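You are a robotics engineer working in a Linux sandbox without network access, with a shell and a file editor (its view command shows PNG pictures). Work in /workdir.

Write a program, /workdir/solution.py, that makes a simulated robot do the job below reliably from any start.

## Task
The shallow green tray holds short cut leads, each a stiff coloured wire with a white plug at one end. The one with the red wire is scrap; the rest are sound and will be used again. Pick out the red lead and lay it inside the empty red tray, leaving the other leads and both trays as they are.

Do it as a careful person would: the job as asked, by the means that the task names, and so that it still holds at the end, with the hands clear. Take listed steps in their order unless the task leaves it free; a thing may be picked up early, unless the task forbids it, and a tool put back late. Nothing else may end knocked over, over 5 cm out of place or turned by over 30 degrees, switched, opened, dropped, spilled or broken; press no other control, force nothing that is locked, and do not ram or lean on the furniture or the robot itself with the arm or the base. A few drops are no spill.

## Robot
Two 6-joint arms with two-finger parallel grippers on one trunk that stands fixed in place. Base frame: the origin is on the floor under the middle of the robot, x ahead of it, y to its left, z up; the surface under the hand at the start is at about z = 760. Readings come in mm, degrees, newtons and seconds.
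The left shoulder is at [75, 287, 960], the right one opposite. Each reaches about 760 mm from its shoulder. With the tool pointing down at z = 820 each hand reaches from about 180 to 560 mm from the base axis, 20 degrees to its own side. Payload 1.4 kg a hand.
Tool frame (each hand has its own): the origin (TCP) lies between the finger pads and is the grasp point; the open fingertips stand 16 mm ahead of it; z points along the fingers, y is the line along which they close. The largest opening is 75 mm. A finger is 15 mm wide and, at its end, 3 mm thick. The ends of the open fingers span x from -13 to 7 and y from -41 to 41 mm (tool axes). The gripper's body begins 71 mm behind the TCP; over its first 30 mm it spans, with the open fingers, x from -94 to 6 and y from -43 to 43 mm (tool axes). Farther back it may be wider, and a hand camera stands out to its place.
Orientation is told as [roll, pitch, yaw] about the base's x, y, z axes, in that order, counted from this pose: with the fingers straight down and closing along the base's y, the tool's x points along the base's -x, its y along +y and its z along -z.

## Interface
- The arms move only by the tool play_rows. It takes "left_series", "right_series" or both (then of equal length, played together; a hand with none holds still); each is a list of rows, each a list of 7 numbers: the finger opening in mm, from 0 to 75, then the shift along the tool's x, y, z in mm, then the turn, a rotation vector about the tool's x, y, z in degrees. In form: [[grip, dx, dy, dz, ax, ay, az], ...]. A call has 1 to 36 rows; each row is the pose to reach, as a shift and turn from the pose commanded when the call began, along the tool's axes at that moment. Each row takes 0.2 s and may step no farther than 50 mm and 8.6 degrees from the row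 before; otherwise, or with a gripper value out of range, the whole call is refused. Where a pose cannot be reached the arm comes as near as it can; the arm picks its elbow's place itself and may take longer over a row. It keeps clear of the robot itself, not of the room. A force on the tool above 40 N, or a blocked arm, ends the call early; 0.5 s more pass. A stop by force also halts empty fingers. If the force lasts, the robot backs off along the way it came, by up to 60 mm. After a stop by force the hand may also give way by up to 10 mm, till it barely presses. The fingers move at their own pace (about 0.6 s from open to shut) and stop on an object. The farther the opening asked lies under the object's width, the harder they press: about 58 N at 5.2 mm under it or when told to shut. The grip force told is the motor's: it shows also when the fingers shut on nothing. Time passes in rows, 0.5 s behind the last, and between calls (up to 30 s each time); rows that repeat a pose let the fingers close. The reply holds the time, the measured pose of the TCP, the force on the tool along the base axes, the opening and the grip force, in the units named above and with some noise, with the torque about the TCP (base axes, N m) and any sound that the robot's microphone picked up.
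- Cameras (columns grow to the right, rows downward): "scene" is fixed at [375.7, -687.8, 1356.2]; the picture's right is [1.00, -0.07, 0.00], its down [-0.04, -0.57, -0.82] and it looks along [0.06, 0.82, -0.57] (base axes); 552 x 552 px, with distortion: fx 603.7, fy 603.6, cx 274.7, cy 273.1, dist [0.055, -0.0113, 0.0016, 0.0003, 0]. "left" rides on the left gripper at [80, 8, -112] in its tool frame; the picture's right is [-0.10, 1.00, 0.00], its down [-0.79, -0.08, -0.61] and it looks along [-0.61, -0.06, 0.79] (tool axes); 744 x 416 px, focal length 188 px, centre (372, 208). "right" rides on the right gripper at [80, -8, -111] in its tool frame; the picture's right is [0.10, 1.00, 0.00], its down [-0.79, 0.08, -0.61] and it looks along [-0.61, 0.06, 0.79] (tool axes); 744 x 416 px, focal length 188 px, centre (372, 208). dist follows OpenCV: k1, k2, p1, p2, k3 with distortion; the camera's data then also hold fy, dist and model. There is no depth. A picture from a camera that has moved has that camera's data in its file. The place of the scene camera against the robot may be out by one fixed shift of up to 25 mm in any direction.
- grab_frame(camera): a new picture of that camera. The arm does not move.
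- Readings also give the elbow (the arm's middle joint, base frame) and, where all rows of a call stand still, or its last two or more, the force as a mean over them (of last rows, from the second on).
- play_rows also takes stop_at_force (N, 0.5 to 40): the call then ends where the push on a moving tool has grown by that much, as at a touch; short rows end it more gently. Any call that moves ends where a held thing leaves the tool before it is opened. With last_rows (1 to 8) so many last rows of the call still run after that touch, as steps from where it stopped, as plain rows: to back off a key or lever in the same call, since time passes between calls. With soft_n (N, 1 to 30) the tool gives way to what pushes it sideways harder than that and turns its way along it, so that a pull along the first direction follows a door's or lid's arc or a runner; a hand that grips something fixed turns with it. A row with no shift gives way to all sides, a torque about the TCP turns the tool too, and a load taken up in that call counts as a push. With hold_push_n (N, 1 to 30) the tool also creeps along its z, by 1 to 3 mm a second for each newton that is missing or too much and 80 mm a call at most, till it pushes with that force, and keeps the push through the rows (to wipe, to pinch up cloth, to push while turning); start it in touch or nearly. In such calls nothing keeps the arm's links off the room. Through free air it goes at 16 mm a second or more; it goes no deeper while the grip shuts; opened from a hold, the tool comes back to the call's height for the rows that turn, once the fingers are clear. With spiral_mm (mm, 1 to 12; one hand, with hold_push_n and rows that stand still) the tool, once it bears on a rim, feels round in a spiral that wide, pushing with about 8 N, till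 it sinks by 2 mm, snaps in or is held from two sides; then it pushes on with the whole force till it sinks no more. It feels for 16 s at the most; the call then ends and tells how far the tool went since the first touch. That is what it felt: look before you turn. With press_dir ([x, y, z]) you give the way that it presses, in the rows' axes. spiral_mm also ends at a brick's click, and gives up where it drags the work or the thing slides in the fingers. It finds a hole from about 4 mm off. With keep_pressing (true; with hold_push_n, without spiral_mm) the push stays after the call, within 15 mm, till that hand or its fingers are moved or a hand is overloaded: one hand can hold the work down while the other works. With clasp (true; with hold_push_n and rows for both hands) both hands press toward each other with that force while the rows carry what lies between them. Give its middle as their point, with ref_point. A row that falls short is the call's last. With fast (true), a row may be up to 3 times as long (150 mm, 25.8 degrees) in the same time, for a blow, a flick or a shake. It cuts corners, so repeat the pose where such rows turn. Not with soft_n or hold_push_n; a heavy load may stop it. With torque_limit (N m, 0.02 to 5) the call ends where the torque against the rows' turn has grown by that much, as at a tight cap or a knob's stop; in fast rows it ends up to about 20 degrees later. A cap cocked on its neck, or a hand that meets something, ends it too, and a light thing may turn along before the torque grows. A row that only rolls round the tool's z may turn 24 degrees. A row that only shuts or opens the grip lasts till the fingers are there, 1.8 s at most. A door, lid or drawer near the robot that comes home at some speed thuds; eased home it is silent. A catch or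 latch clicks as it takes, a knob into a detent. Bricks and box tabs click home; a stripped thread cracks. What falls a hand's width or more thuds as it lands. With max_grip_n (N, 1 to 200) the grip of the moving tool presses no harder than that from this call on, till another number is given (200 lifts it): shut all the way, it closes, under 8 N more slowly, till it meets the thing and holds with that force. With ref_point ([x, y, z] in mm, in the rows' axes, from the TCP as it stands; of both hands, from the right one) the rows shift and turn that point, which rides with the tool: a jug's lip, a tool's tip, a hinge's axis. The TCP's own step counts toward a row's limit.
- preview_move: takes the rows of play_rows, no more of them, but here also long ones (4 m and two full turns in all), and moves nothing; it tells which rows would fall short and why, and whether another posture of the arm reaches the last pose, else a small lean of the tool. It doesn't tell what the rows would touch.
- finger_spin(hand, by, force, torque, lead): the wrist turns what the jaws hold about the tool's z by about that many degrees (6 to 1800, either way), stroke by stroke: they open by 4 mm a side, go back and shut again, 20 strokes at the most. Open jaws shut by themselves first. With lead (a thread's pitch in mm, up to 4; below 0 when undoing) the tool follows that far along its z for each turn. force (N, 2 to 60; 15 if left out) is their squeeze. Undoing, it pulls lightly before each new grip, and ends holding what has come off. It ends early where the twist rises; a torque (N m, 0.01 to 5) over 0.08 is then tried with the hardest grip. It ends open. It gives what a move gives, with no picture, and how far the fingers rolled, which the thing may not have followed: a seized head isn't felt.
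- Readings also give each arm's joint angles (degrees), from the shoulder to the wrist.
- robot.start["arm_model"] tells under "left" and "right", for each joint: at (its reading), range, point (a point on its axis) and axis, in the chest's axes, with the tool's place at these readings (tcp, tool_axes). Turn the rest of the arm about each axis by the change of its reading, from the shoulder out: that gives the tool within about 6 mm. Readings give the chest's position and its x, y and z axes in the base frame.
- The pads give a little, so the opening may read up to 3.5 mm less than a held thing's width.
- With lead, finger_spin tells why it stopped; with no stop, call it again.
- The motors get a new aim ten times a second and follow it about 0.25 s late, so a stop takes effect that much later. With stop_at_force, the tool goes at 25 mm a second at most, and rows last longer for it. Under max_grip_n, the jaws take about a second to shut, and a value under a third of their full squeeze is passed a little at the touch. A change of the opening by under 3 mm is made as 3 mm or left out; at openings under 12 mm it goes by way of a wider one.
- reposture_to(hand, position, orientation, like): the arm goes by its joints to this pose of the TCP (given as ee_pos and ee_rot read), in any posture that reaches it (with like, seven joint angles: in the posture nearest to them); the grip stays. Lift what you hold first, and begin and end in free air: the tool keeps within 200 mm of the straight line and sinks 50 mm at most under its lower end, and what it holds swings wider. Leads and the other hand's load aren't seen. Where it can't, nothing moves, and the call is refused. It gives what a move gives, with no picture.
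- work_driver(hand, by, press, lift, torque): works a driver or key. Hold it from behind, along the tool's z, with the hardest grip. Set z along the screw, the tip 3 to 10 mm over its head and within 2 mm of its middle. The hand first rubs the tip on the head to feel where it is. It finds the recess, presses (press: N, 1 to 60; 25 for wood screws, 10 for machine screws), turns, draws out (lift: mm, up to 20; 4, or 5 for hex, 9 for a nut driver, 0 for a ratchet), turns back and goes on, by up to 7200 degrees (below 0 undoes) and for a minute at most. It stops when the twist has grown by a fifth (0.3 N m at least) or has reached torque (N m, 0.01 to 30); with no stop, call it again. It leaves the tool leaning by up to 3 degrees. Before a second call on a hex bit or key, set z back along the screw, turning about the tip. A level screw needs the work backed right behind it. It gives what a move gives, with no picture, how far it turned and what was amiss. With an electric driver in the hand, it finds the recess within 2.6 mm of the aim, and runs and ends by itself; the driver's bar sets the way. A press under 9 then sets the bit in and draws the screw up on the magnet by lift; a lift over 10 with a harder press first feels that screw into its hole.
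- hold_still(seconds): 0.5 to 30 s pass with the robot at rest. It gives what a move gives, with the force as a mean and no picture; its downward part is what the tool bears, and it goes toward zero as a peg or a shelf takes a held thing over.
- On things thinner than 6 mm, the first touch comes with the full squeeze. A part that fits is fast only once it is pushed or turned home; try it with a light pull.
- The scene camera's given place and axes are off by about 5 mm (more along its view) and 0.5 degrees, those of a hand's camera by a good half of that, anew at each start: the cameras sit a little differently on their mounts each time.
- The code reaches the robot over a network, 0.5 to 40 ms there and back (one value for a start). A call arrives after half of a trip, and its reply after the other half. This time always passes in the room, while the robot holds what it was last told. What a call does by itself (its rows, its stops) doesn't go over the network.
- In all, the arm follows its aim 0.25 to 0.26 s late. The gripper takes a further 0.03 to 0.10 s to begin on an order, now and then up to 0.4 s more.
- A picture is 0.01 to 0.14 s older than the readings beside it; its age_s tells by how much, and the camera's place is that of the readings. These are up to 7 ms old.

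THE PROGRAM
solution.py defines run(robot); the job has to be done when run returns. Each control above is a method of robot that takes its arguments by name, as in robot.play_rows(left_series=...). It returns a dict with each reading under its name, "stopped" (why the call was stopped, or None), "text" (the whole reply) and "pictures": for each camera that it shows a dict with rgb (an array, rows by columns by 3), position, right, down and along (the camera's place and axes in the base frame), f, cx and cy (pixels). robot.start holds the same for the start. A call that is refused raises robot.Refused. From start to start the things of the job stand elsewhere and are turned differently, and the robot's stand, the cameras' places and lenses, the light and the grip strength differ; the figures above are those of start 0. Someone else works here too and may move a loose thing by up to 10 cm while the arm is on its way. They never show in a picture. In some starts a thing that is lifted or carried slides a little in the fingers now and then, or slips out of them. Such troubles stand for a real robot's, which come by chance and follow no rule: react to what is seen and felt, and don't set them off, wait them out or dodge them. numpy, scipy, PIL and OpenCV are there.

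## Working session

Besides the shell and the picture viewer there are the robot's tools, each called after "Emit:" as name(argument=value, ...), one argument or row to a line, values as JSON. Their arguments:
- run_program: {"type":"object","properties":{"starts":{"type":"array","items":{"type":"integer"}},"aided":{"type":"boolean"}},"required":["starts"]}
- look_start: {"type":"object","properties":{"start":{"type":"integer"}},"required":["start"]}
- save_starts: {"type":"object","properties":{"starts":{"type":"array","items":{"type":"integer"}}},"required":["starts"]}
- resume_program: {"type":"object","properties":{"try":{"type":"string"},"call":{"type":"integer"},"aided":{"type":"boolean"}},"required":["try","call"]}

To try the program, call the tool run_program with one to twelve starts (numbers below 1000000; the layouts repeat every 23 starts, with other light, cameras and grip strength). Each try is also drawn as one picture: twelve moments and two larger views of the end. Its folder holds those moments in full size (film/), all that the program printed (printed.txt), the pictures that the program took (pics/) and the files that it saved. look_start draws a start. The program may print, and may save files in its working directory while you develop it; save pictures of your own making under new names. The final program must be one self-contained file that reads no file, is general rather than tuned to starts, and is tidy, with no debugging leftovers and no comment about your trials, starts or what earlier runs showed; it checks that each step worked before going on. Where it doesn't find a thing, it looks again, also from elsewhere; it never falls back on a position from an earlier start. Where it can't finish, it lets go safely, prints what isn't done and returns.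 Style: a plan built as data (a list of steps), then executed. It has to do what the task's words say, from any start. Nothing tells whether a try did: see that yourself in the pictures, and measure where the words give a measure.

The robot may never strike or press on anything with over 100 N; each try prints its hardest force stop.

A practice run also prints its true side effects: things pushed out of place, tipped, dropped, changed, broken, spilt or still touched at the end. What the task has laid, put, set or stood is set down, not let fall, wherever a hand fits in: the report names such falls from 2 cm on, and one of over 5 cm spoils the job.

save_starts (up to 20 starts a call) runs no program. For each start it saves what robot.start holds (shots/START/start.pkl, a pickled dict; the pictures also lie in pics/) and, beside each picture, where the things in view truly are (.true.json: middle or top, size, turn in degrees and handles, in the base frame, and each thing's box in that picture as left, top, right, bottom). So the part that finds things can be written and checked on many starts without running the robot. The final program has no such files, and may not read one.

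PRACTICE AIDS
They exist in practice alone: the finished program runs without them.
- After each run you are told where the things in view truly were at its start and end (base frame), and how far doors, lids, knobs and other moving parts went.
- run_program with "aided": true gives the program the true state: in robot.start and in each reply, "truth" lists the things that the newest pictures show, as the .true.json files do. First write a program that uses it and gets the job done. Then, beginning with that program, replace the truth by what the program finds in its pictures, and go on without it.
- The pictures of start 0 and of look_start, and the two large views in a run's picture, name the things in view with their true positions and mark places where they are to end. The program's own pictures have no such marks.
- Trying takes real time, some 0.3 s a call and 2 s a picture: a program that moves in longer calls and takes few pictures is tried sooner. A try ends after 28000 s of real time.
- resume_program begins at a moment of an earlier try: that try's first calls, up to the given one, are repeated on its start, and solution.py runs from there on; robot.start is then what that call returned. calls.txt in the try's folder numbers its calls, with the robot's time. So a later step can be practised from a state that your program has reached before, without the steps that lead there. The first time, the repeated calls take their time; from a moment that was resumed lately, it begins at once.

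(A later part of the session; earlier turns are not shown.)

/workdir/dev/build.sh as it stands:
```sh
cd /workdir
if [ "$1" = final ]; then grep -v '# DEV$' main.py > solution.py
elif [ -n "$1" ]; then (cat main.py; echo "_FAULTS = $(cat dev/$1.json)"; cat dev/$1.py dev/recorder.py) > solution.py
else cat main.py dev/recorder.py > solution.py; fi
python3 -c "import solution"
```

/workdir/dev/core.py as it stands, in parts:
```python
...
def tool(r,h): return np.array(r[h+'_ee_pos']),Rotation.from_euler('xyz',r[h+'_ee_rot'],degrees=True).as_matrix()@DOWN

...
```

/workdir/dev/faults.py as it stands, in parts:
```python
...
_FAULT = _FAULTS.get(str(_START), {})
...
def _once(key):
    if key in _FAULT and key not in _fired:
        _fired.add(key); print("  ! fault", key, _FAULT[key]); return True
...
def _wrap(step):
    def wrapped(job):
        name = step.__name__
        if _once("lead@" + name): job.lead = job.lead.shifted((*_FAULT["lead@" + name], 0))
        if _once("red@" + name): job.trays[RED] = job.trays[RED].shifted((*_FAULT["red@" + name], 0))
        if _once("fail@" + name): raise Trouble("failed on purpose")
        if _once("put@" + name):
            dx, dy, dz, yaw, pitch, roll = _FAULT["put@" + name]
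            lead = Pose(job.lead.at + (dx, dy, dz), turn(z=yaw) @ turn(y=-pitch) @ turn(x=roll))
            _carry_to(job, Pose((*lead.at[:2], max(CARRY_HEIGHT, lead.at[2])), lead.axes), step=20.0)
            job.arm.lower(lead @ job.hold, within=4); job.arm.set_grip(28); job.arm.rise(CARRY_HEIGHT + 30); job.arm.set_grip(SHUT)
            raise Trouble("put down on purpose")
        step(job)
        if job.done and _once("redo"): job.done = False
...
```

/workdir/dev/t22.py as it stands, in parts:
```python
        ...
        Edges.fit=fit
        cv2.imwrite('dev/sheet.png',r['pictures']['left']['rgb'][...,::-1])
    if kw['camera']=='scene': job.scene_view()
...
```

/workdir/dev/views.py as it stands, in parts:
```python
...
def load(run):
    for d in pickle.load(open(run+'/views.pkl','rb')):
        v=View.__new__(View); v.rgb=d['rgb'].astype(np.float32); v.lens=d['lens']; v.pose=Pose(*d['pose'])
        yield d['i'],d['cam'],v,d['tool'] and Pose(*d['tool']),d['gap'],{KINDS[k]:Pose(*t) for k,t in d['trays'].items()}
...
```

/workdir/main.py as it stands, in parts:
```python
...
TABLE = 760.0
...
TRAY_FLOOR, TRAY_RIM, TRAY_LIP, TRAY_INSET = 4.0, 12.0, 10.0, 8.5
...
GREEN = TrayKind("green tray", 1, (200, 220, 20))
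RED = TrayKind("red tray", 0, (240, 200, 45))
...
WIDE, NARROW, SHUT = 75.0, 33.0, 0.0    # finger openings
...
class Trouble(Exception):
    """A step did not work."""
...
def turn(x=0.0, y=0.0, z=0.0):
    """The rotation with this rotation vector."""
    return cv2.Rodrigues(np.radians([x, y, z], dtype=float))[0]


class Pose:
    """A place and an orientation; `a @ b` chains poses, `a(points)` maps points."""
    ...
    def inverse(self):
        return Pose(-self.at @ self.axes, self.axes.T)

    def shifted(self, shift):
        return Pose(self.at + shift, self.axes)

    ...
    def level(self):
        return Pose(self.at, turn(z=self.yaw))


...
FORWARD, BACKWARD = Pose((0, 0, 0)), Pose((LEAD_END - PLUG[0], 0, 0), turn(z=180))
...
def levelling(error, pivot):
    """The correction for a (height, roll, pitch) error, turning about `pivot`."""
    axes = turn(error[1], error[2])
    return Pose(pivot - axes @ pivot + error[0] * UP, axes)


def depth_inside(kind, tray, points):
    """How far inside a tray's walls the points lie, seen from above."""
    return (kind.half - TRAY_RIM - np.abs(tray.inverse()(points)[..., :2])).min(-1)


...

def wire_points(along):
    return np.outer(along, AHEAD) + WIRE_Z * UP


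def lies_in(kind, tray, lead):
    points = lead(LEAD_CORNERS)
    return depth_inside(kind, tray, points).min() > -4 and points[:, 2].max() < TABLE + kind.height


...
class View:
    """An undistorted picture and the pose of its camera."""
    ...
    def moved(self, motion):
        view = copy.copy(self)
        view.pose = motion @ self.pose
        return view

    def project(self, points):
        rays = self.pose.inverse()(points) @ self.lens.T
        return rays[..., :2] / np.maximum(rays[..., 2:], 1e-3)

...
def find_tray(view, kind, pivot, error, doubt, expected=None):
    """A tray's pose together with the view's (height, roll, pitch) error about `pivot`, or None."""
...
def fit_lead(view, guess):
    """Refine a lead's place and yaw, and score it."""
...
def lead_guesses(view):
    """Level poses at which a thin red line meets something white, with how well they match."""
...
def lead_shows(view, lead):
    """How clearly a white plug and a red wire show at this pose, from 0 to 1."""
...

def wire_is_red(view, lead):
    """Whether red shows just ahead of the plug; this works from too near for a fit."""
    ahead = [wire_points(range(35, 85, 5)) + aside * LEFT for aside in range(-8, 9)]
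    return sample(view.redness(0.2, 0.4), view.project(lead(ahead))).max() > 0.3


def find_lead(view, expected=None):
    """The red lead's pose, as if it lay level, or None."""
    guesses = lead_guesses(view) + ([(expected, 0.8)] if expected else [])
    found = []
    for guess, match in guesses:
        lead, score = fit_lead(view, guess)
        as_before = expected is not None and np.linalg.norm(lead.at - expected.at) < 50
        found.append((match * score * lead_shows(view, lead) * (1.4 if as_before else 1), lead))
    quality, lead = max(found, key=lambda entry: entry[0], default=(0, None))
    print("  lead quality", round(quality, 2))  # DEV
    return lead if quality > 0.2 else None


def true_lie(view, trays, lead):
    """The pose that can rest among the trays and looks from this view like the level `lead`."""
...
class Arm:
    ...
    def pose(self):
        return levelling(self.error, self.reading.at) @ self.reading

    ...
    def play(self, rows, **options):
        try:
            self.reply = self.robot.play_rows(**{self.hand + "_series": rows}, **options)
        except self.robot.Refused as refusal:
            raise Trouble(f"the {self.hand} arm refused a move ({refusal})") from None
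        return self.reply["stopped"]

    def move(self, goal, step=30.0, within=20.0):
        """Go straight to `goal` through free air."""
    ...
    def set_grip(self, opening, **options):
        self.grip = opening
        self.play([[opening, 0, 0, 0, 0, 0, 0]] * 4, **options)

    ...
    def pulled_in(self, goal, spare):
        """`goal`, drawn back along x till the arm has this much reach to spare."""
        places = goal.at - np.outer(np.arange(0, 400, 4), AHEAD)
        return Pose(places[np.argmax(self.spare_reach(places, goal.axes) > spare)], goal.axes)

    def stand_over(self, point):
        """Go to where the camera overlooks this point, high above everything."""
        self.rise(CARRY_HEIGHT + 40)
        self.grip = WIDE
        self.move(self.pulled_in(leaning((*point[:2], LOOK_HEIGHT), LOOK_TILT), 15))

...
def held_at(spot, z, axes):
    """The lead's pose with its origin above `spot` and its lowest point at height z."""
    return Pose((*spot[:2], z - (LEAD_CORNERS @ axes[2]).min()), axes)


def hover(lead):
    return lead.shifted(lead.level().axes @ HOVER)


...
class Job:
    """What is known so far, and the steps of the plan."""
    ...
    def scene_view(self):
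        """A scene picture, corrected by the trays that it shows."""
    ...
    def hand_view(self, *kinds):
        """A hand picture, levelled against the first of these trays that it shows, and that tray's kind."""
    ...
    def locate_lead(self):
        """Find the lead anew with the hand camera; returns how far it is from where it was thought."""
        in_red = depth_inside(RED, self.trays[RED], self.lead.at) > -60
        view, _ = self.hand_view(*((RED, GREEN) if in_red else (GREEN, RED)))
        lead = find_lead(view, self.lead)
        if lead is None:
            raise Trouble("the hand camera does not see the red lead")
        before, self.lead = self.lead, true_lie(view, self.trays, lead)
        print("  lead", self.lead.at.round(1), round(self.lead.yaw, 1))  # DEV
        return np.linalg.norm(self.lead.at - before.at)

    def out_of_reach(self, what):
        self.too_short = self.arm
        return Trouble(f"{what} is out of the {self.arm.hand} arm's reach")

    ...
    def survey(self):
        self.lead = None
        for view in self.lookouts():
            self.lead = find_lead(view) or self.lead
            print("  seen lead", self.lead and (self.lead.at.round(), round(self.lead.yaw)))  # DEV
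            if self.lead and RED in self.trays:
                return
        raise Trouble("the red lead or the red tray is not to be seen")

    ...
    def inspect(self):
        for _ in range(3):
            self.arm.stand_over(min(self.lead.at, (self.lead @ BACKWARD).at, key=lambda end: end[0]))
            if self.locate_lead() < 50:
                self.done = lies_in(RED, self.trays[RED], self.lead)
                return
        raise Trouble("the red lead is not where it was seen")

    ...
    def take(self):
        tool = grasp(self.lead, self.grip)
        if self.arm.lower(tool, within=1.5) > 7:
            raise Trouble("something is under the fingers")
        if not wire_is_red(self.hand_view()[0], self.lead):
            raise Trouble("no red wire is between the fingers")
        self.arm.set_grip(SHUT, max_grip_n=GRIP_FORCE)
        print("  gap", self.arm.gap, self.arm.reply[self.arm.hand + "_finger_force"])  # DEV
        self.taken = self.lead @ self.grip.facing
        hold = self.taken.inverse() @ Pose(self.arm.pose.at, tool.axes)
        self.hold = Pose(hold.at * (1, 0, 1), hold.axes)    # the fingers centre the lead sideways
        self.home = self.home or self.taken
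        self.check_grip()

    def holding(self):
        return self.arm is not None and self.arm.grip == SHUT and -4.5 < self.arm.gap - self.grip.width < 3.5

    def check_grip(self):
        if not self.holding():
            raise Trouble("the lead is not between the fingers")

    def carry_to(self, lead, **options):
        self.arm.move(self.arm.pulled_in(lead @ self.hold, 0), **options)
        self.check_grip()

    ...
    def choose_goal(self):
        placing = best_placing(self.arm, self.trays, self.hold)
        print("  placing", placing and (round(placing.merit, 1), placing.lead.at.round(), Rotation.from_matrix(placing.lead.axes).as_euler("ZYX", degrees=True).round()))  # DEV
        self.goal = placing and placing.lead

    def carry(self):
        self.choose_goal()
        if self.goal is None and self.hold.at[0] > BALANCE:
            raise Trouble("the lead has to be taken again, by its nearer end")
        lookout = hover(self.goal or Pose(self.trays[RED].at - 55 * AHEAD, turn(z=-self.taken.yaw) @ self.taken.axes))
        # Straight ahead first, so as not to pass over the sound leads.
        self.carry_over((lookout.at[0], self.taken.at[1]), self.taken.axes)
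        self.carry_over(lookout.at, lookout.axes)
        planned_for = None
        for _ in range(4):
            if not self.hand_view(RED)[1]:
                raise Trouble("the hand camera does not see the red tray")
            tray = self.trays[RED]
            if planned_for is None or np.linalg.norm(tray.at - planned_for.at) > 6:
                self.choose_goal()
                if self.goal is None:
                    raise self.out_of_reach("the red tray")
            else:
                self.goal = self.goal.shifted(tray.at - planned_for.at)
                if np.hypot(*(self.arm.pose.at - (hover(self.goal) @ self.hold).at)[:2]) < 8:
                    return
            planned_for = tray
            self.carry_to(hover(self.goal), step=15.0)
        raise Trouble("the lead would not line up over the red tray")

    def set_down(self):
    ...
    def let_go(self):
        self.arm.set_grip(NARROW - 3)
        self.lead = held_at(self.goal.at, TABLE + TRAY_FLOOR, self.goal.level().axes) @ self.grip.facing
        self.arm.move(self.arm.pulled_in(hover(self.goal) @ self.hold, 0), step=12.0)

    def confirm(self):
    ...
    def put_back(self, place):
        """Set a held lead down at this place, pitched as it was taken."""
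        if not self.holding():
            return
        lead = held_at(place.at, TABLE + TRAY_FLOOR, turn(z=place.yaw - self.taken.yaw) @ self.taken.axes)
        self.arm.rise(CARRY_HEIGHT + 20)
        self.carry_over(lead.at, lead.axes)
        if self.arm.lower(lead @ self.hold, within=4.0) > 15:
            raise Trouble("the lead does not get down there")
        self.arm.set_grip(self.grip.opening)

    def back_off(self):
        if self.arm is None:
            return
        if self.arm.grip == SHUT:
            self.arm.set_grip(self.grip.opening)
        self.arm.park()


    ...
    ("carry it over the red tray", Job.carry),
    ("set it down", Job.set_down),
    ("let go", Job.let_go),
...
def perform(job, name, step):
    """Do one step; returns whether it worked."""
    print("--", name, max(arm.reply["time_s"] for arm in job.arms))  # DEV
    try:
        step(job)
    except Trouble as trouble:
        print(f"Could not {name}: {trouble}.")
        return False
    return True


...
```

View /workdir/runs/016_start76/film.png

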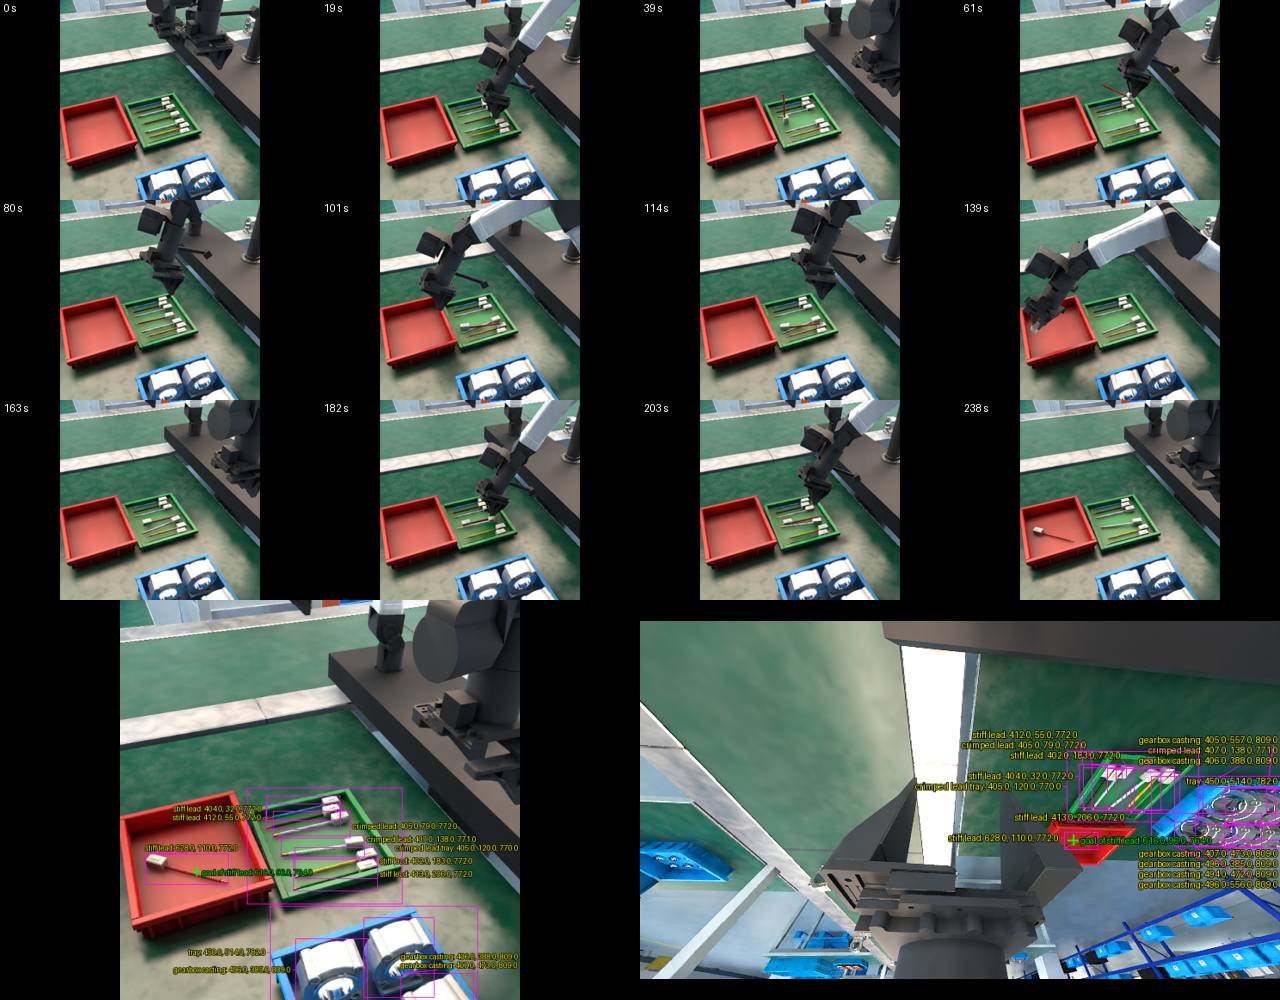

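```bash
cd /workdir && python3 - <<'EOF'
s=open('main.py').read()
def rep(a,b,n=1):
    global s
    assert s.count(a)==n,(s.count(a),a)
    s=s.replace(a,b)
rep('''        planned_for = None
        for _ in range(4):
            if not self.hand_view(RED)[1]:
                raise Trouble("the hand camera does not see the red tray")
            tray = self.trays[RED]
            if planned_for is None or np.linalg.norm(tray.at - planned_for.at) > 6:
                self.choose_goal()
                if self.goal is None:
                    raise self.out_of_reach("the red tray")
            else:
                self.goal = self.goal.shifted(tray.at - planned_for.at)
                if np.hypot(*(self.arm.pose.at - (hover(self.goal) @ self.hold).at)[:2]) < 8:
                    return
            planned_for = tray
            self.carry_to(hover(self.goal), step=15.0)
        raise Trouble("the lead would not line up over the red tray")
''','''
    def aim(self):
        """Plan the place anew while the tray turns out to be elsewhere; follow small shifts without replanning."""
        for small in (0, 6, 12, 18, 24):
            before = self.trays[RED]
            if not self.hand_view(RED)[1]:
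                raise Trouble("the hand camera does not see the red tray")
            shift = self.trays[RED].at - before.at
            if np.linalg.norm(shift) < small:
                self.goal = self.goal.shifted(shift)
                if np.hypot(*(self.arm.pose.at - (hover(self.goal) @ self.hold).at)[:2]) < 8:
                    return
            else:
                self.choose_goal()
                if self.goal is None:
                    raise self.out_of_reach("the red tray")
            self.carry_to(hover(self.goal), step=15.0)
        raise Trouble("the lead would not line up over the red tray")
''')
rep('''    ("set it down", Job.set_down),''','''    ("aim it at its place", Job.aim),
    ("set it down", Job.set_down),''')
rep('''def wire_points(along):''','''def near_end(lead):
    return min(lead.at, (lead @ BACKWARD).at, key=lambda end: end[0])


def wire_points(along):''')
rep("self.arm.stand_over(min(self.lead.at, (self.lead @ BACKWARD).at, key=lambda end: end[0]))","self.arm.stand_over(near_end(self.lead))")
rep("depth_inside(RED, self.trays[RED], self.lead.at) > -60","depth_inside(RED, self.trays[RED], near_end(self.lead)) > -60")
open('main.py','w').write(s)
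EOF
echo '{"104": {"drop": [4, 1.0]}, "105": {"drop": [3, 1.0]}}' > dev/faults.json; sh dev/build.sh faults
```

```text
(no output)
```

Emit:
run_program(
  starts=[104,105],
)

```text
start 104: the program ran to its end; ended at 58 s after 31 calls; force stops 0; side effects: none; picture: runs/018_start104/film.png
truly, at the start (base frame, mm): stiff lead middle [450.0, 89.0, 772.0], turned 0.0 degrees; red reject tray top [670.0, 89.0, 764.0], turned 90.0 degrees; stiff lead middle [450.0, 2.0, 772.0], turned 0.0 degrees; stiff lead middle [458.0, 25.0, 772.0], turned 0.0 degrees; stiff lead middle [455.0, 176.0, 772.0], turned 0.0 degrees; stiff lead middle [445.0, 153.0, 772.0], turned 0.0 degrees; crimped lead middle [450.0, 49.0, 772.0], turned 0.0 degrees; crimped lead middle [450.0, 129.0, 772.0], turned 0.0 degrees; gearbox casting middle [456.0, 363.0, 809.0], turned 87.0 degrees; crimped lead tray middle [450.0, 89.0, 770.0], turned 0.0 degrees; gearbox casting middle [457.0, 448.0, 809.0], turned 93.0 degrees; gearbox casting middle [546.0, 360.0, 809.0], turned 84.0 degrees; gearbox casting middle [544.0, 447.0, 809.0], turned 85.0 degrees; gearbox casting middle [455.0, 532.0, 809.0], turned 86.0 degrees; tray middle [500.0, 489.0, 782.0], turned 90.0 degrees; gearbox casting middle [546.0, 531.0, 809.0], turned 90.0 degrees
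truly, at the end (base frame, mm): stiff lead middle [676.0, 117.0, 772.0], turned -37.0 degrees; red reject tray top [670.0, 89.0, 764.0], turned 90.0 degrees; gearbox casting middle [456.0, 363.0, 809.0], turned 87.0 degrees; gearbox casting middle [457.0, 448.0, 809.0], turned 93.0 degrees; stiff lead middle [455.0, 176.0, 772.0], turned 0.0 degrees; stiff lead middle [445.0, 153.0, 772.0], turned 0.0 degrees; gearbox casting middle [455.0, 532.0, 809.0], turned 86.0 degrees; gearbox casting middle [546.0, 360.0, 809.0], turned 84.0 degrees; crimped lead middle [450.0, 129.0, 772.0], turned 0.0 degrees; gearbox casting middle [544.0, 447.0, 809.0], turned 85.0 degrees; tray middle [500.0, 489.0, 782.0], turned 90.0 degrees; gearbox casting middle [457.0, 617.0, 809.0], turned 85.0 degrees; crimped lead tray middle [450.0, 89.0, 770.0], turned 0.0 degrees; gearbox casting middle [546.0, 531.0, 809.0], turned 90.0 degrees; crimped lead middle [450.0, 49.0, 772.0], turned 0.0 degrees; stiff lead middle [458.0, 25.0, 772.0], turned 0.0 degrees
  ! fault drop [4, 1.0]
Could not aim it at its place: dropped on purpose.
Done: the red lead lies in the red tray.

start 105: the program ran to its end; ended at 57 s after 29 calls; force stops 0; side effects: none; picture: runs/018_start105/film.png
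truly, at the start (base frame, mm): stiff lead middle [400.0, 53.0, 772.0], turned 0.0 degrees; red reject tray top [636.0, 40.0, 764.0], turned -91.0 degrees; stiff lead middle [400.0, -34.0, 772.0], turned 0.0 degrees; stiff lead middle [408.0, -11.0, 772.0], turned 0.0 degrees; crimped lead middle [400.0, 13.0, 772.0], turned 0.0 degrees; stiff lead middle [395.0, 117.0, 772.0], turned 0.0 degrees; stiff lead middle [405.0, 140.0, 772.0], turned 0.0 degrees; crimped lead middle [400.0, 93.0, 772.0], turned 0.0 degrees; crimped lead tray middle [400.0, 53.0, 770.0], turned 0.0 degrees; gearbox casting middle [406.0, 327.0, 809.0], turned 87.0 degrees; gearbox casting middle [496.0, 324.0, 809.0], turned 84.0 degrees; gearbox casting middle [407.0, 412.0, 809.0], turned 93.0 degrees; gearbox casting middle [494.0, 411.0, 809.0], turned 85.0 degrees; red reject tray middle [636.0, 40.0, 782.0], turned -91.0 degrees; tray middle [450.0, 453.0, 782.0], turned 90.0 degrees; gearbox casting middle [405.0, 496.0, 809.0], turned 86.0 degrees
truly, at the end (base frame, mm): stiff lead middle [633.0, 64.0, 772.0], turned -58.0 degrees; red reject tray top [636.0, 40.0, 764.0], turned -91.0 degrees; gearbox casting middle [406.0, 327.0, 809.0], turned 87.0 degrees; gearbox casting middle [407.0, 412.0, 809.0], turned 93.0 degrees; gearbox casting middle [405.0, 496.0, 809.0], turned 86.0 degrees; gearbox casting middle [496.0, 324.0, 809.0], turned 84.0 degrees; gearbox casting middle [494.0, 411.0, 809.0], turned 85.0 degrees; tray middle [450.0, 453.0, 782.0], turned 90.0 degrees; stiff lead middle [405.0, 140.0, 772.0], turned 0.0 degrees; stiff lead middle [395.0, 117.0, 772.0], turned 0.0 degrees; gearbox casting middle [496.0, 495.0, 809.0], turned 90.0 degrees; crimped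 lead middle [400.0, 93.0, 772.0], turned 0.0 degrees; stiff lead middle [400.0, -34.0, 772.0], turned 0.0 degrees; crimped lead tray middle [400.0, 53.0, 770.0], turned 0.0 degrees; crimped lead middle [400.0, 13.0, 772.0], turned 0.0 degrees; stiff lead middle [408.0, -11.0, 772.0], turned 0.0 degrees
  ! fault drop [3, 1.0]
Could not carry it over the red tray: dropped on purpose.
Done: the red lead lies in the red tray.
```

```bash
cd /workdir && python3 - <<'EOF'
s=open('main.py').read()
def rep(a,b,n=1):
    global s
    assert s.count(a)==n,(s.count(a),a)
    s=s.replace(a,b)
rep('''        self.taken = self.lead @ self.grip.facing
        hold = self.taken.inverse() @ Pose(self.arm.pose.at, tool.axes)
        self.hold = Pose(hold.at * (1, 0, 1), hold.axes)    # the fingers centre the lead sideways
        self.home = self.home or self.taken
        self.check_grip()

    def holding(self):
        return self.arm is not None and self.arm.grip == SHUT and -4.5 < self.arm.gap - self.grip.width < 3.5

    def check_grip(self):
        if not self.holding():
            raise Trouble("the lead is not between the fingers")
''','''        if not -4.5 < self.arm.gap - self.grip.width < 3.5:
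            self.arm.set_grip(self.grip.opening)
            raise Trouble("the fingers did not close on the lead alone")
        self.taken = self.lead @ self.grip.facing
        self.home = self.home or self.taken
        hold = self.taken.inverse() @ Pose(self.arm.pose.at, tool.axes)
        self.hold = Pose(hold.at * (1, 0, 1), hold.axes)    # the fingers centre the lead sideways

    def holding(self):
        return self.hold is not None and self.arm.gap > 1.5

    def check_grip(self):
        if not self.holding():
            raise Trouble("the lead has slipped out of the fingers")

    def release(self, opening):
        self.hold = None
        self.arm.set_grip(opening)
''')
rep('''        self.arm.set_grip(NARROW - 3)
        self.lead = held_at(self.goal.at, TABLE + TRAY_FLOOR, self.goal.level().axes) @ self.grip.facing
        self.arm.move(self.arm.pulled_in(hover(self.goal) @ self.hold, 0), step=12.0)
''','''        way_out = hover(self.goal) @ self.hold
        self.release(NARROW - 3)
        self.lead = held_at(self.goal.at, TABLE + TRAY_FLOOR, self.goal.level().axes) @ self.grip.facing
        self.arm.move(self.arm.pulled_in(way_out, 0), step=12.0)
''')
rep('''            raise Trouble("the lead does not get down there")
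        self.arm.set_grip(self.grip.opening)
''','''            raise Trouble("the lead does not get down there")
        self.release(self.grip.opening)
''')
rep('''        if self.arm.grip == SHUT:
            self.arm.set_grip(self.grip.opening)
''','''        if self.arm.grip == SHUT:
            self.release(self.grip.opening)
''')
rep('''        try:
            self.reply = self.robot.play_rows(**{self.hand + "_series": rows}, **options)
        except self.robot.Refused as refusal:
            raise Trouble(f"the {self.hand} arm refused a move ({refusal})") from None
''','''        self.reply = self.robot.play_rows(**{self.hand + "_series": rows}, **options)
''')
rep("    except Trouble as trouble:","    except (Trouble, job.robot.Refused) as trouble:")
open('main.py','w').write(s)
EOF
cat > dev/t24.py <<'EOF'
import sys,glob,pickle,numpy as np
sys.path.insert(0,'.')
from main import *
from multiprocessing import Pool
def one(run):
    L=pickle.load(open(run+'/log.pkl','rb'))
    frames=[(kw['camera'],r) for n,kw,r in L if n=='grab_frame']
    out=[]
    for cam,r in (frames[0],frames[1],frames[-1]):
        view=View(r['pictures'][cam]); err=np.zeros(3)
        if cam=='scene':
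            s=find_tray(view,RED,view.pose.at,err,(12,.3,.3)); view=view.moved(levelling(s.error,view.pose.at))
        else:
            at=np.array(r[cam+'_ee_pos']); s=find_tray(view,GREEN if r is frames[1][1] else RED,at,err,(6,3,3))
            if s: view=view.moved(levelling(s.error,at))
        res=[]
        for g,m in lead_guesses(view):
            lead,sc=fit_lead(view,g); res.append((m*sc*lead_shows(view,lead),lead))
        res.sort(key=lambda e:-e[0])
        best=res[0] if res else (0,None)
        second=max([q for q,l in res[1:] if np.linalg.norm(l.at-best[1].at)>20],default=0)
        out+= [round(best[0],2),round(second,2)]
    return run,out
if __name__=='__main__':
    runs=sorted(glob.glob('runs/008*')+glob.glob('runs/009*')+glob.glob('runs/014*')+glob.glob('runs/015*'))
    with Pool(4) as p: R=p.map(one,runs)
    A=np.array([o for _,o in R]); print(len(A),'scene best/2nd, hand best/2nd, final best/2nd'); print('min',A.min(0)); print('max',A.max(0))
    for r,o in R:
        if max(o[1::2])>0.08 or min(o[0::2])<0.25: print(r,[float(x) for x in o])
EOF
nproc; time python3 dev/t24.py
```

```text
2multiprocessing.pool.RemoteTraceback: 
"""
Traceback (most recent call last):
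  File "/workdir/dev/t24.py", line 14, in one
    at=np.array(r[cam+'_ee_pos']); s=find_tray(view,GREEN if r is frames[1][1] else RED,at,err,(6,3,3))
                ~^^^^^^^^^^^^^^^
KeyError: 'left_ee_pos'
"""

The above exception was the direct cause of the following exception:

Traceback (most recent call last):
  File "/workdir/dev/t24.py", line 26, in <module>
    with Pool(4) as p: R=p.map(one,runs)
                         ~~~~~^^^^^^^^^^
KeyError: 'left_ee_pos'

real	0m13.508s
user	0m25.842s
sys	0m0.504s
```

```bash
cd /workdir && python3 - <<'EOF'
s=open('dev/t24.py').read()
s=s.replace("    frames=[(kw['camera'],r) for n,kw,r in L if n=='grab_frame']\n","""    frames=[]; last=L[0][2]
    for n,kw,r in L:
        if n=='play_rows': last=r
        if n=='grab_frame': frames.append((kw['camera'],{**last,**r}))
""").replace("Pool(4)","Pool(2)")
open('dev/t24.py','w').write(s)
EOF
time OMP_NUM_THREADS=1 OPENBLAS_NUM_THREADS=1 python3 dev/t24.py
```

```text
36 scene best/2nd, hand best/2nd, final best/2nd
min [0.42 0.02 0.51 0.03 0.15 0.06]
max [1.1  0.28 1.04 0.31 0.48 0.27]
runs/008_start1 [0.97, 0.12, 0.89, 0.11, 0.36, 0.13]
runs/008_start10 [0.99, 0.08, 0.91, 0.21, 0.35, 0.27]
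runs/008_start14 [0.98, 0.08, 0.98, 0.31, 0.3, 0.06]
runs/008_start16 [0.71, 0.1, 0.87, 0.11, 0.32, 0.19]
runs/008_start2 [1.02, 0.04, 1.0, 0.18, 0.47, 0.11]
runs/008_start5 [0.73, 0.27, 0.91, 0.03, 0.25, 0.23]
runs/009_start46 [1.1, 0.08, 1.01, 0.09, 0.37, 0.11]
runs/009_start49 [1.03, 0.2, 0.73, 0.08, 0.18, 0.11]
runs/009_start50 [0.82, 0.04, 0.96, 0.1, 0.32, 0.09]
runs/009_start52 [0.61, 0.08, 0.51, 0.1, 0.15, 0.08]
runs/009_start53 [1.03, 0.07, 1.0, 0.12, 0.43, 0.12]
runs/009_start54 [0.99, 0.07, 0.96, 0.17, 0.36, 0.22]
runs/009_start55 [0.76, 0.06, 0.93, 0.16, 0.38, 0.11]
runs/009_start57 [0.61, 0.08, 0.94, 0.15, 0.26, 0.1]
runs/009_start58 [1.04, 0.11, 0.89, 0.14, 0.48, 0.13]
runs/009_start59 [0.42, 0.07, 0.91, 0.16, 0.45, 0.14]
runs/014_start100 [1.05, 0.14, 0.94, 0.16, 0.34, 0.11]
runs/014_start102 [0.78, 0.28, 0.95, 0.05, 0.35, 0.24]
runs/014_start106 [0.74, 0.16, 0.74, 0.06, 0.24, 0.1]
runs/014_start108 [0.76, 0.17, 1.01, 0.06, 0.46, 0.23]
runs/014_start93 [1.01, 0.05, 0.77, 0.12, 0.29, 0.12]
runs/014_start94 [1.04, 0.02, 0.97, 0.22, 0.42, 0.11]
runs/014_start97 [1.05, 0.09, 1.04, 0.11, 0.3, 0.23]
runs/014_start98 [1.03, 0.13, 0.76, 0.16, 0.35, 0.16]
runs/015_start1001 [0.81, 0.09, 1.04, 0.13, 0.32, 0.11]
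runs/015_start123456 [0.99, 0.11, 0.89, 0.12, 0.45, 0.15]
runs/015_start15013 [1.01, 0.05, 0.97, 0.22, 0.22, 0.09]
runs/015_start2347 [1.04, 0.04, 0.68, 0.06, 0.39, 0.26]
runs/015_start250007 [0.68, 0.13, 1.02, 0.11, 0.34, 0.08]
runs/015_start31337 [1.1, 0.14, 0.98, 0.07, 0.33, 0.13]
runs/015_start400009 [0.94, 0.1, 0.87, 0.13, 0.48, 0.22]
runs/015_start654321 [1.1, 0.07, 0.96, 0.05, 0.19, 0.12]
runs/015_start65537 [0.48, 0.18, 1.03, 0.13, 0.24, 0.16]
runs/015_start777777 [1.03, 0.16, 0.91, 0.09, 0.38, 0.1]
runs/015_start7919 [1.05, 0.16, 0.86, 0.09, 0.37, 0.13]
runs/015_start999983 [1.08, 0.13, 0.83, 0.13, 0.2, 0.07]
real	1m57.184s
user	3m32.606s
sys	0m2.719s
```

```bash
cd /workdir && cat > dev/t25.py <<'EOF'
import sys,glob,pickle,numpy as np,cv2
sys.path.insert(0,'.')
from main import *
def frames_of(run):
    L=pickle.load(open(run+'/log.pkl','rb')); frames=[]; last=L[0][2]
    for n,kw,r in L:
        if n=='play_rows': last=r
        if n=='grab_frame': frames.append((kw['camera'],{**last,**r}))
    return frames
def view_of(run,i):
    cam,r=frames_of(run)[i]; view=View(r['pictures'][cam]); err=np.zeros(3)
    if cam=='scene':
        s=find_tray(view,RED,view.pose.at,err,(12,.3,.3)); return view.moved(levelling(s.error,view.pose.at))
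    at=np.array(r[cam+'_ee_pos']); s=find_tray(view,GREEN if i==1 else RED,at,err,(6,3,3))
    return view.moved(levelling(s.error,at)) if s else view
if __name__=='__main__':
    cases=[('008_start10',-1),('008_start5',-1),('009_start54',-1),('014_start102',-1),('014_start108',-1),('015_start2347',-1),('008_start14',1),('014_start94',1),('008_start5',0),('014_start102',0),('009_start52',-1),('015_start654321',-1)]
    ims=[]
    for run,i in cases:
        view=view_of('runs/'+run,i); res=[]
        for g,m in lead_guesses(view):
            lead,sc=fit_lead(view,g); res.append((m*sc*lead_shows(view,lead),lead,m,sc))
        res.sort(key=lambda e:-e[0])
        c=view.project(res[0][1]((40,0,0))); k=2
        im=cv2.resize(view.rgb.astype(np.uint8)[...,::-1],None,fx=k,fy=k,interpolation=cv2.INTER_CUBIC)
        for (q,l,m,sc),col in zip(res,[(0,255,0),(0,255,255),(255,255,0)]):
            p=(view.project(l([(0,0,0),(112,0,-5)]))*k).astype(int)
            if col!=(0,255,0): cv2.line(im,tuple(map(int,p[0])),tuple(map(int,p[1])),col,1)
            cv2.circle(im,tuple(map(int,p[0])),3,col,1)
        im=cv2.getRectSubPix(im,(380,330),(float(c[0]*k),float(c[1]*k)))
        cv2.putText(im,run[4:]+' '+' '.join('%.2f'%r[0] for r in res[:3]),(4,16),0,0.5,(255,255,255),1); ims.append(im)
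        print(run,i,[(round(float(q),2),round(float(m),2),round(float(sc),2),l.at[:2].round().tolist(),round(l.yaw)) for q,l,m,sc in res[:3]])
    cv2.imwrite('dev/sheet.png',np.vstack([np.hstack(ims[i:i+4]) for i in range(0,12,4)]))
EOF
python3 dev/t25.py
```

```text
008_start10 -1 [(0.35, 0.7, 0.49, [695.0, 76.0], -2), (0.27, 0.5, 0.55, [898.0, 197.0], -174), (0.17, 0.52, 0.37, [898.0, 111.0], -76)]
008_start5 -1 [(0.25, 0.71, 0.34, [572.0, -76.0], 43), (0.23, 0.71, 0.44, [733.0, -147.0], 84), (0.06, 0.64, 0.25, [516.0, -141.0], -6)]
009_start54 -1 [(0.36, 0.71, 0.51, [705.0, 176.0], 0), (0.22, 0.61, 0.44, [917.0, 171.0], -80), (0.13, 0.51, 0.44, [939.0, 23.0], 97)]
014_start102 -1 [(0.35, 0.73, 0.48, [687.0, 93.0], -1), (0.24, 0.75, 0.4, [903.0, 55.0], 101), (0.15, 0.48, 0.39, [902.0, 98.0], 107)]
014_start108 -1 [(0.46, 0.84, 0.54, [573.0, -31.0], -39), (0.23, 0.73, 0.42, [705.0, -195.0], -145), (0.09, 0.53, 0.26, [779.0, -109.0], 115)]
015_start2347 -1 [(0.39, 0.82, 0.47, [634.0, 6.0], 48), (0.26, 0.74, 0.47, [790.0, -36.0], 49), (0.14, 0.55, 0.4, [746.0, -97.0], 169)]
008_start14 1 [(0.98, 1.4, 0.7, [436.0, -13.0], -1), (0.31, 0.63, 0.49, [829.0, 123.0], -166), (0.17, 0.51, 0.35, [869.0, -128.0], 77)]
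014_start94 1 [(0.97, 1.4, 0.7, [311.0, 9.0], 3), (0.22, 0.61, 0.41, [522.0, -92.0], 2), (0.17, 0.63, 0.4, [591.0, -101.0], 6)]
008_start5 0 [(0.73, 1.16, 0.7, [256.0, -20.0], 1), (0.27, 0.81, 0.42, [438.0, -134.0], 82), (0.07, 0.55, 0.32, [675.0, -176.0], -177)]
014_start102 0 [(0.78, 1.17, 0.7, [403.0, 36.0], 1), (0.28, 0.75, 0.41, [608.0, 53.0], -72), (0.05, 0.75, 0.19, [698.0, -86.0], 24)]
009_start52 -1 [(0.15, 0.47, 0.39, [675.0, 63.0], -93), (0.08, 0.38, 0.27, [876.0, 139.0], -81), (0.05, 0.31, 0.3, [880.0, -33.0], 80)]
015_start654321 -1 [(0.19, 0.53, 0.37, [673.0, 252.0], -23), (0.12, 0.53, 0.29, [869.0, 162.0], 95), (0.06, 0.54, 0.22, [864.0, 197.0], 99)]
```

View /workdir/dev/sheet.png

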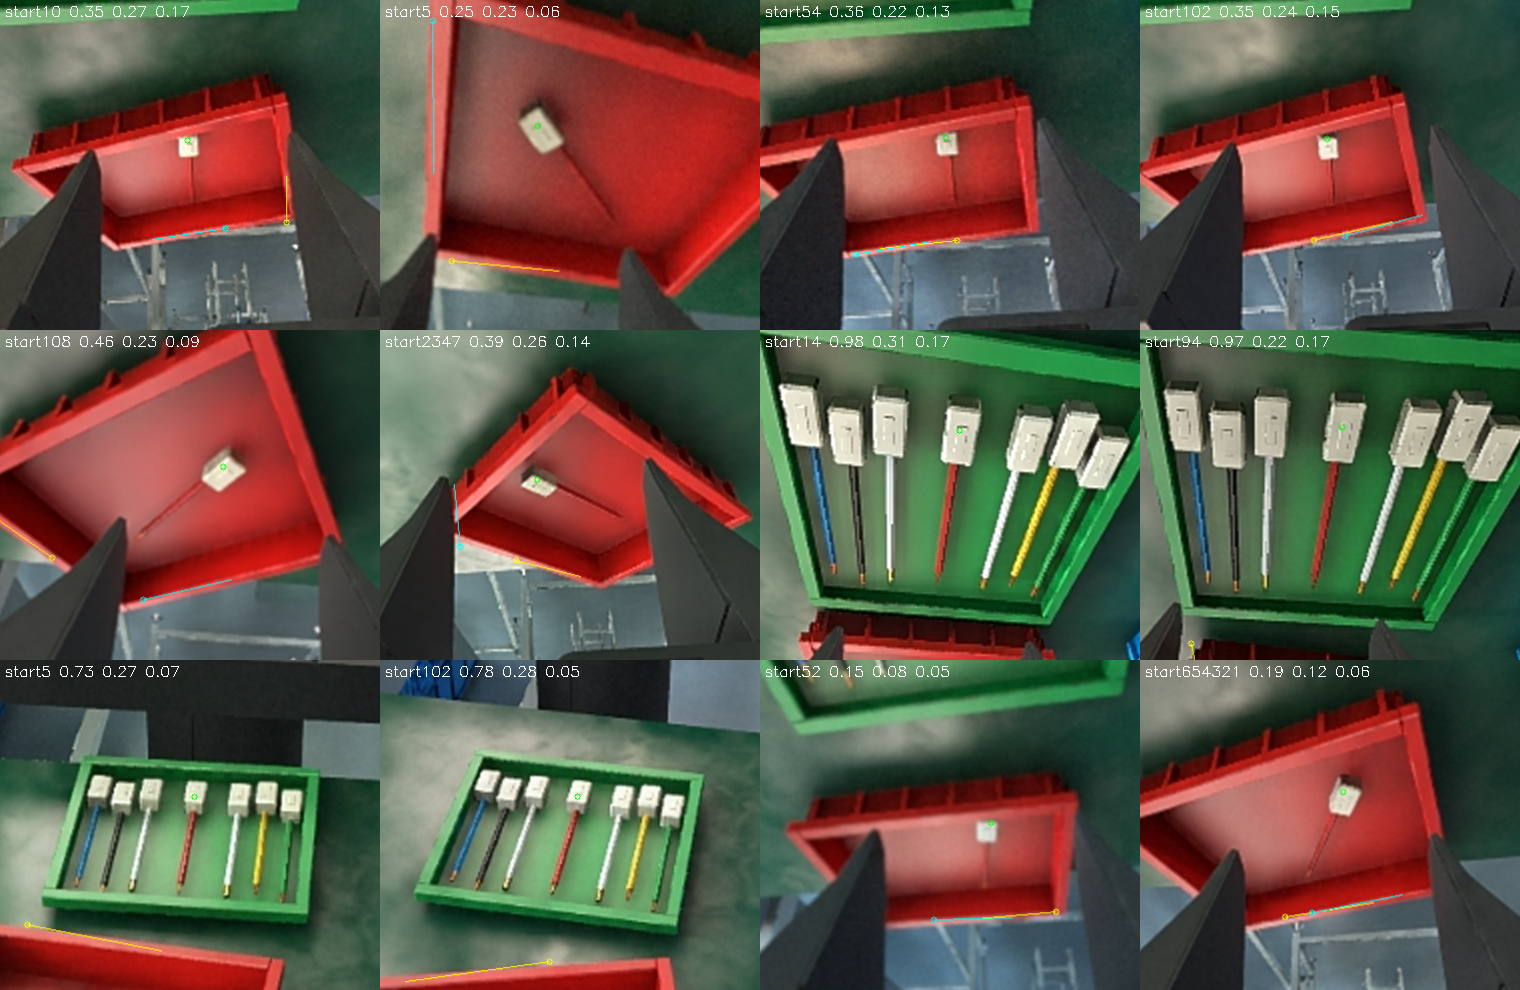

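```bash
cd /workdir && python3 - <<'EOF'
s=open('main.py').read()
def rep(a,b,n=1):
    global s
    assert s.count(a)==n,(s.count(a),a)
    s=s.replace(a,b)
rep('''def wire_is_red(view, lead):''','''def off_the_rim(view, trays, lead):
    """The share of the wire that is not in line with the red tray's rim, which looks much like it."""
    if RED not in trays:
        return 1.0
    sight = lead(wire_points(range(30, 100, 5))) - view.pose.at
    crossings = view.pose.at + sight * (TABLE + RED.height - view.pose.at[2]) / sight[:, 2:]
    return np.mean(np.abs(depth_inside(RED, trays[RED], crossings) + TRAY_RIM / 2) > TRAY_RIM)


def wire_is_red(view, lead):''')
rep("def find_lead(view, expected=None):","def find_lead(view, trays, expected=None):")
rep('''        as_before = expected is not None and np.linalg.norm(lead.at - expected.at) < 50
        found.append((match * score * lead_shows(view, lead) * (1.4 if as_before else 1), lead))
''','''        quality = match * score * lead_shows(view, lead) * off_the_rim(view, trays, lead)
        as_before = expected is not None and np.linalg.norm(lead.at - expected.at) < 50
        found.append((quality * (1.4 if as_before else 1), lead))
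''')
rep("find_lead(view, self.lead)","find_lead(view, self.trays, self.lead)")
rep("find_lead(view) or self.lead","find_lead(view, self.trays) or self.lead")
open('main.py','w').write(s)
EOF
cat > dev/t26.py <<'EOF'
import sys,glob,pickle,numpy as np,io,contextlib
sys.path.insert(0,'.'); sys.path.insert(0,'dev')
from main import *
from multiprocessing import Pool
class Fake:
    def grab_frame(self,camera): return self.next
def one(run):
    L=pickle.load(open(run+'/log.pkl','rb')); robot=Fake(); robot.start=L[0][2]; job=Job(robot)
    idx=[i for i,(n,kw,r) in enumerate(L) if n=='grab_frame']; out=[]; notes=[]
    for k,i in enumerate((idx[0],idx[1],idx[-1])):
        cam=L[i][1]['camera']; robot.next=L[i][2]
        with contextlib.redirect_stdout(io.StringIO()):
            if cam=='scene': view=job.scene_view()
            else:
                job.arm=job.arms[cam=='right']; job.arm.reply=[r for n,kw,r in L[:i] if n=='play_rows'][-1]
                view=job.hand_view(*((GREEN,RED) if k==1 else (RED,GREEN)))[0]
        res=[]
        for g,m in lead_guesses(view):
            lead,sc=fit_lead(view,g); res.append((m*sc*lead_shows(view,lead)*off_the_rim(view,job.trays,lead),lead))
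        res.sort(key=lambda e:-e[0]); best=res[0] if res else (0,None)
        second=max([(q,l) for q,l in res[1:] if np.linalg.norm(l.at-best[1].at)>20],default=(0,None),key=lambda e:e[0])
        out+= [round(best[0],2),round(second[0],2)]
        if second[0]>0.09: notes.append((k,second[1].at[:2].round().tolist(),round(second[1].yaw)))
    return run,out,notes
if __name__=='__main__':
    runs=sorted(glob.glob('runs/008*')+glob.glob('runs/009*')+glob.glob('runs/014*')+glob.glob('runs/015*'))
    with Pool(2) as p: R=p.map(one,runs)
    A=np.array([o for _,o,_ in R]); print(len(A),'scene best/2nd, hand best/2nd, final best/2nd'); print('min',A.min(0)); print('max',A.max(0))
    for r,o,n in R:
        if max(o[1::2])>0.09 or min(o[0::2])<0.25: print(r,[float(x) for x in o],n)
EOF
time OMP_NUM_THREADS=1 OPENBLAS_NUM_THREADS=1 python3 dev/t26.py
```

```text
36 scene best/2nd, hand best/2nd, final best/2nd
min [0.42 0.   0.55 0.   0.   0.  ]
max [1.1  0.11 1.04 0.27 0.48 0.09]
runs/008_start10 [0.99, 0.01, 0.91, 0.16, 0.36, 0.0] [(1, [780.0, -101.0], 166)]
runs/008_start14 [0.98, 0.01, 0.99, 0.27, 0.3, 0.02] [(1, [822.0, 126.0], -166)]
runs/008_start5 [0.73, 0.0, 0.91, 0.01, 0.24, 0.0] []
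runs/009_start49 [1.03, 0.0, 0.73, 0.04, 0.19, 0.01] []
runs/009_start52 [0.61, 0.0, 0.55, 0.1, 0.0, 0.0] [(1, [869.0, -116.0], 163)]
runs/009_start59 [0.42, 0.0, 0.91, 0.17, 0.45, 0.0] [(1, [702.0, -86.0], 171)]
runs/014_start100 [1.05, 0.0, 0.94, 0.16, 0.35, 0.01] [(1, [901.0, 276.0], -168)]
runs/014_start106 [0.74, 0.0, 0.73, 0.01, 0.23, 0.0] []
runs/014_start94 [1.04, 0.02, 0.98, 0.14, 0.43, 0.0] [(1, [520.0, -91.0], 2)]
runs/015_start123456 [0.99, 0.11, 0.9, 0.08, 0.46, 0.0] [(0, [828.0, 268.0], -91)]
runs/015_start15013 [1.01, 0.0, 0.95, 0.13, 0.2, 0.0] [(1, [749.0, 61.0], 166)]
runs/015_start654321 [1.1, 0.02, 0.96, 0.03, 0.24, 0.0] []
runs/015_start65537 [0.47, 0.01, 1.02, 0.12, 0.23, 0.08] [(1, [766.0, -120.0], 148)]
runs/015_start999983 [1.08, 0.01, 0.82, 0.02, 0.18, 0.0] []
real	2m19.889s
user	4m13.519s
sys	0m3.198s
```

```bash
cd /workdir && grep -n "off_the_rim\|quality > " main.py && cat > dev/t27.py <<'EOF'
import sys,glob,pickle,re,numpy as np,io,contextlib
sys.path.insert(0,'.')
from main import *
from multiprocessing import Pool
class Fake:
    def grab_frame(self,camera): return self.next
def one(run):
    L=pickle.load(open(run+'/log.pkl','rb')); robot=Fake(); robot.start=L[0][2]; job=Job(robot)
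    idx=[i for i,(n,kw,r) in enumerate(L) if n=='grab_frame']
    line=[l for l in open(run+'/trace.txt') if l.startswith('  placing')][-1]
    v=[float(x) for x in re.findall(r'-?\d+\.?\d*',line)]
    exp=Pose((v[1],v[2],772),turn(z=v[4]))
    buf=io.StringIO()
    with contextlib.redirect_stdout(buf):
        for k,i in enumerate((idx[0],idx[1],idx[-1])):
            cam=L[i][1]['camera']; robot.next=L[i][2]
            if cam=='scene': view=job.scene_view()
            else:
                job.arm=job.arms[cam=='right']; job.arm.reply=[r for n,kw,r in L[:i] if n=='play_rows'][-1]
                view=job.hand_view(*((GREEN,RED) if k==1 else (RED,GREEN)))[0]
        lead=find_lead(view,job.trays,exp)
        lead=lead and true_lie(view,job.trays,lead)
    q=float(re.findall(r'quality (\S+)',buf.getvalue())[-1])
    return run,q,lead and round(float(np.linalg.norm(lead.at-exp.at))),lead and round(lead.yaw-exp.yaw),lead and bool(lies_in(RED,job.trays[RED],lead))
if __name__=='__main__':
    runs=sorted(glob.glob('runs/008*')+glob.glob('runs/009*')+glob.glob('runs/014*')+glob.glob('runs/015*'))
    with Pool(2) as p: R=p.map(one,runs)
    for r in sorted(R,key=lambda r:r[1])[:8]: print(r)
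    print('all inside:',all(r[4] for r in R),len(R))
EOF
time OMP_NUM_THREADS=1 OPENBLAS_NUM_THREADS=1 python3 dev/t27.py
```

```text
426:def off_the_rim(view, trays, lead):
447:        quality = match * score * lead_shows(view, lead) * off_the_rim(view, trays, lead)
452:    return lead if quality > 0.2 else None
('runs/009_start49', 0.3, 5, -1, True)
('runs/008_start5', 0.37, 10, 3, True)
('runs/014_start93', 0.41, 16, -2, True)
('runs/015_start654321', 0.41, 4, 1, True)
('runs/015_start65537', 0.42, 17, 1, True)
('runs/009_start52', 0.43, 5, 2, True)
('runs/014_start97', 0.43, 9, 0, True)
('runs/014_start106', 0.46, 8, 3, True)
all inside: True 36
real	1m13.345s
user	2m11.358s
sys	0m1.578s
```

```bash
cd /workdir && sed -i 's/return lead if quality > 0.2 else None/return lead if quality > 0.15 else None/' main.py && python3 - <<'EOF'
s=open('dev/faults.py').read()
if 'slide@' not in s:
    s=s.replace('''        if _once("fail@" + name)''','''        if _once("slide@" + name):
            dx, dz, droop = _FAULT["slide@" + name]; job.hold = Pose((dx, 0, dz), turn(y=droop)) @ job.hold
        if _once("fail@" + name)''')
open('dev/faults.py','w').write(s)
EOF
cat > dev/faults.json <<'EOF'
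{"110": {"slide@aim": [8, -3, 12]},
 "111": {"slide@aim": [-8, -4, 8]},
 "112": {"drop": [1, 0.7]},
 "113": {"drop": [2, 0.6]},
 "114": {"drop": [2, 0.85]},
 "116": {"drop": [3, 0.5]},
 "117": {"red@set_down": [0, 0], "lead@take": [0, 40]},
 "118": {"lead@line_up": [60, -70], "red@aim": [50, -85]}}
EOF
sh dev/build.sh faults; cp main.py dev/main_v5.py
```

```text
(no output)
```

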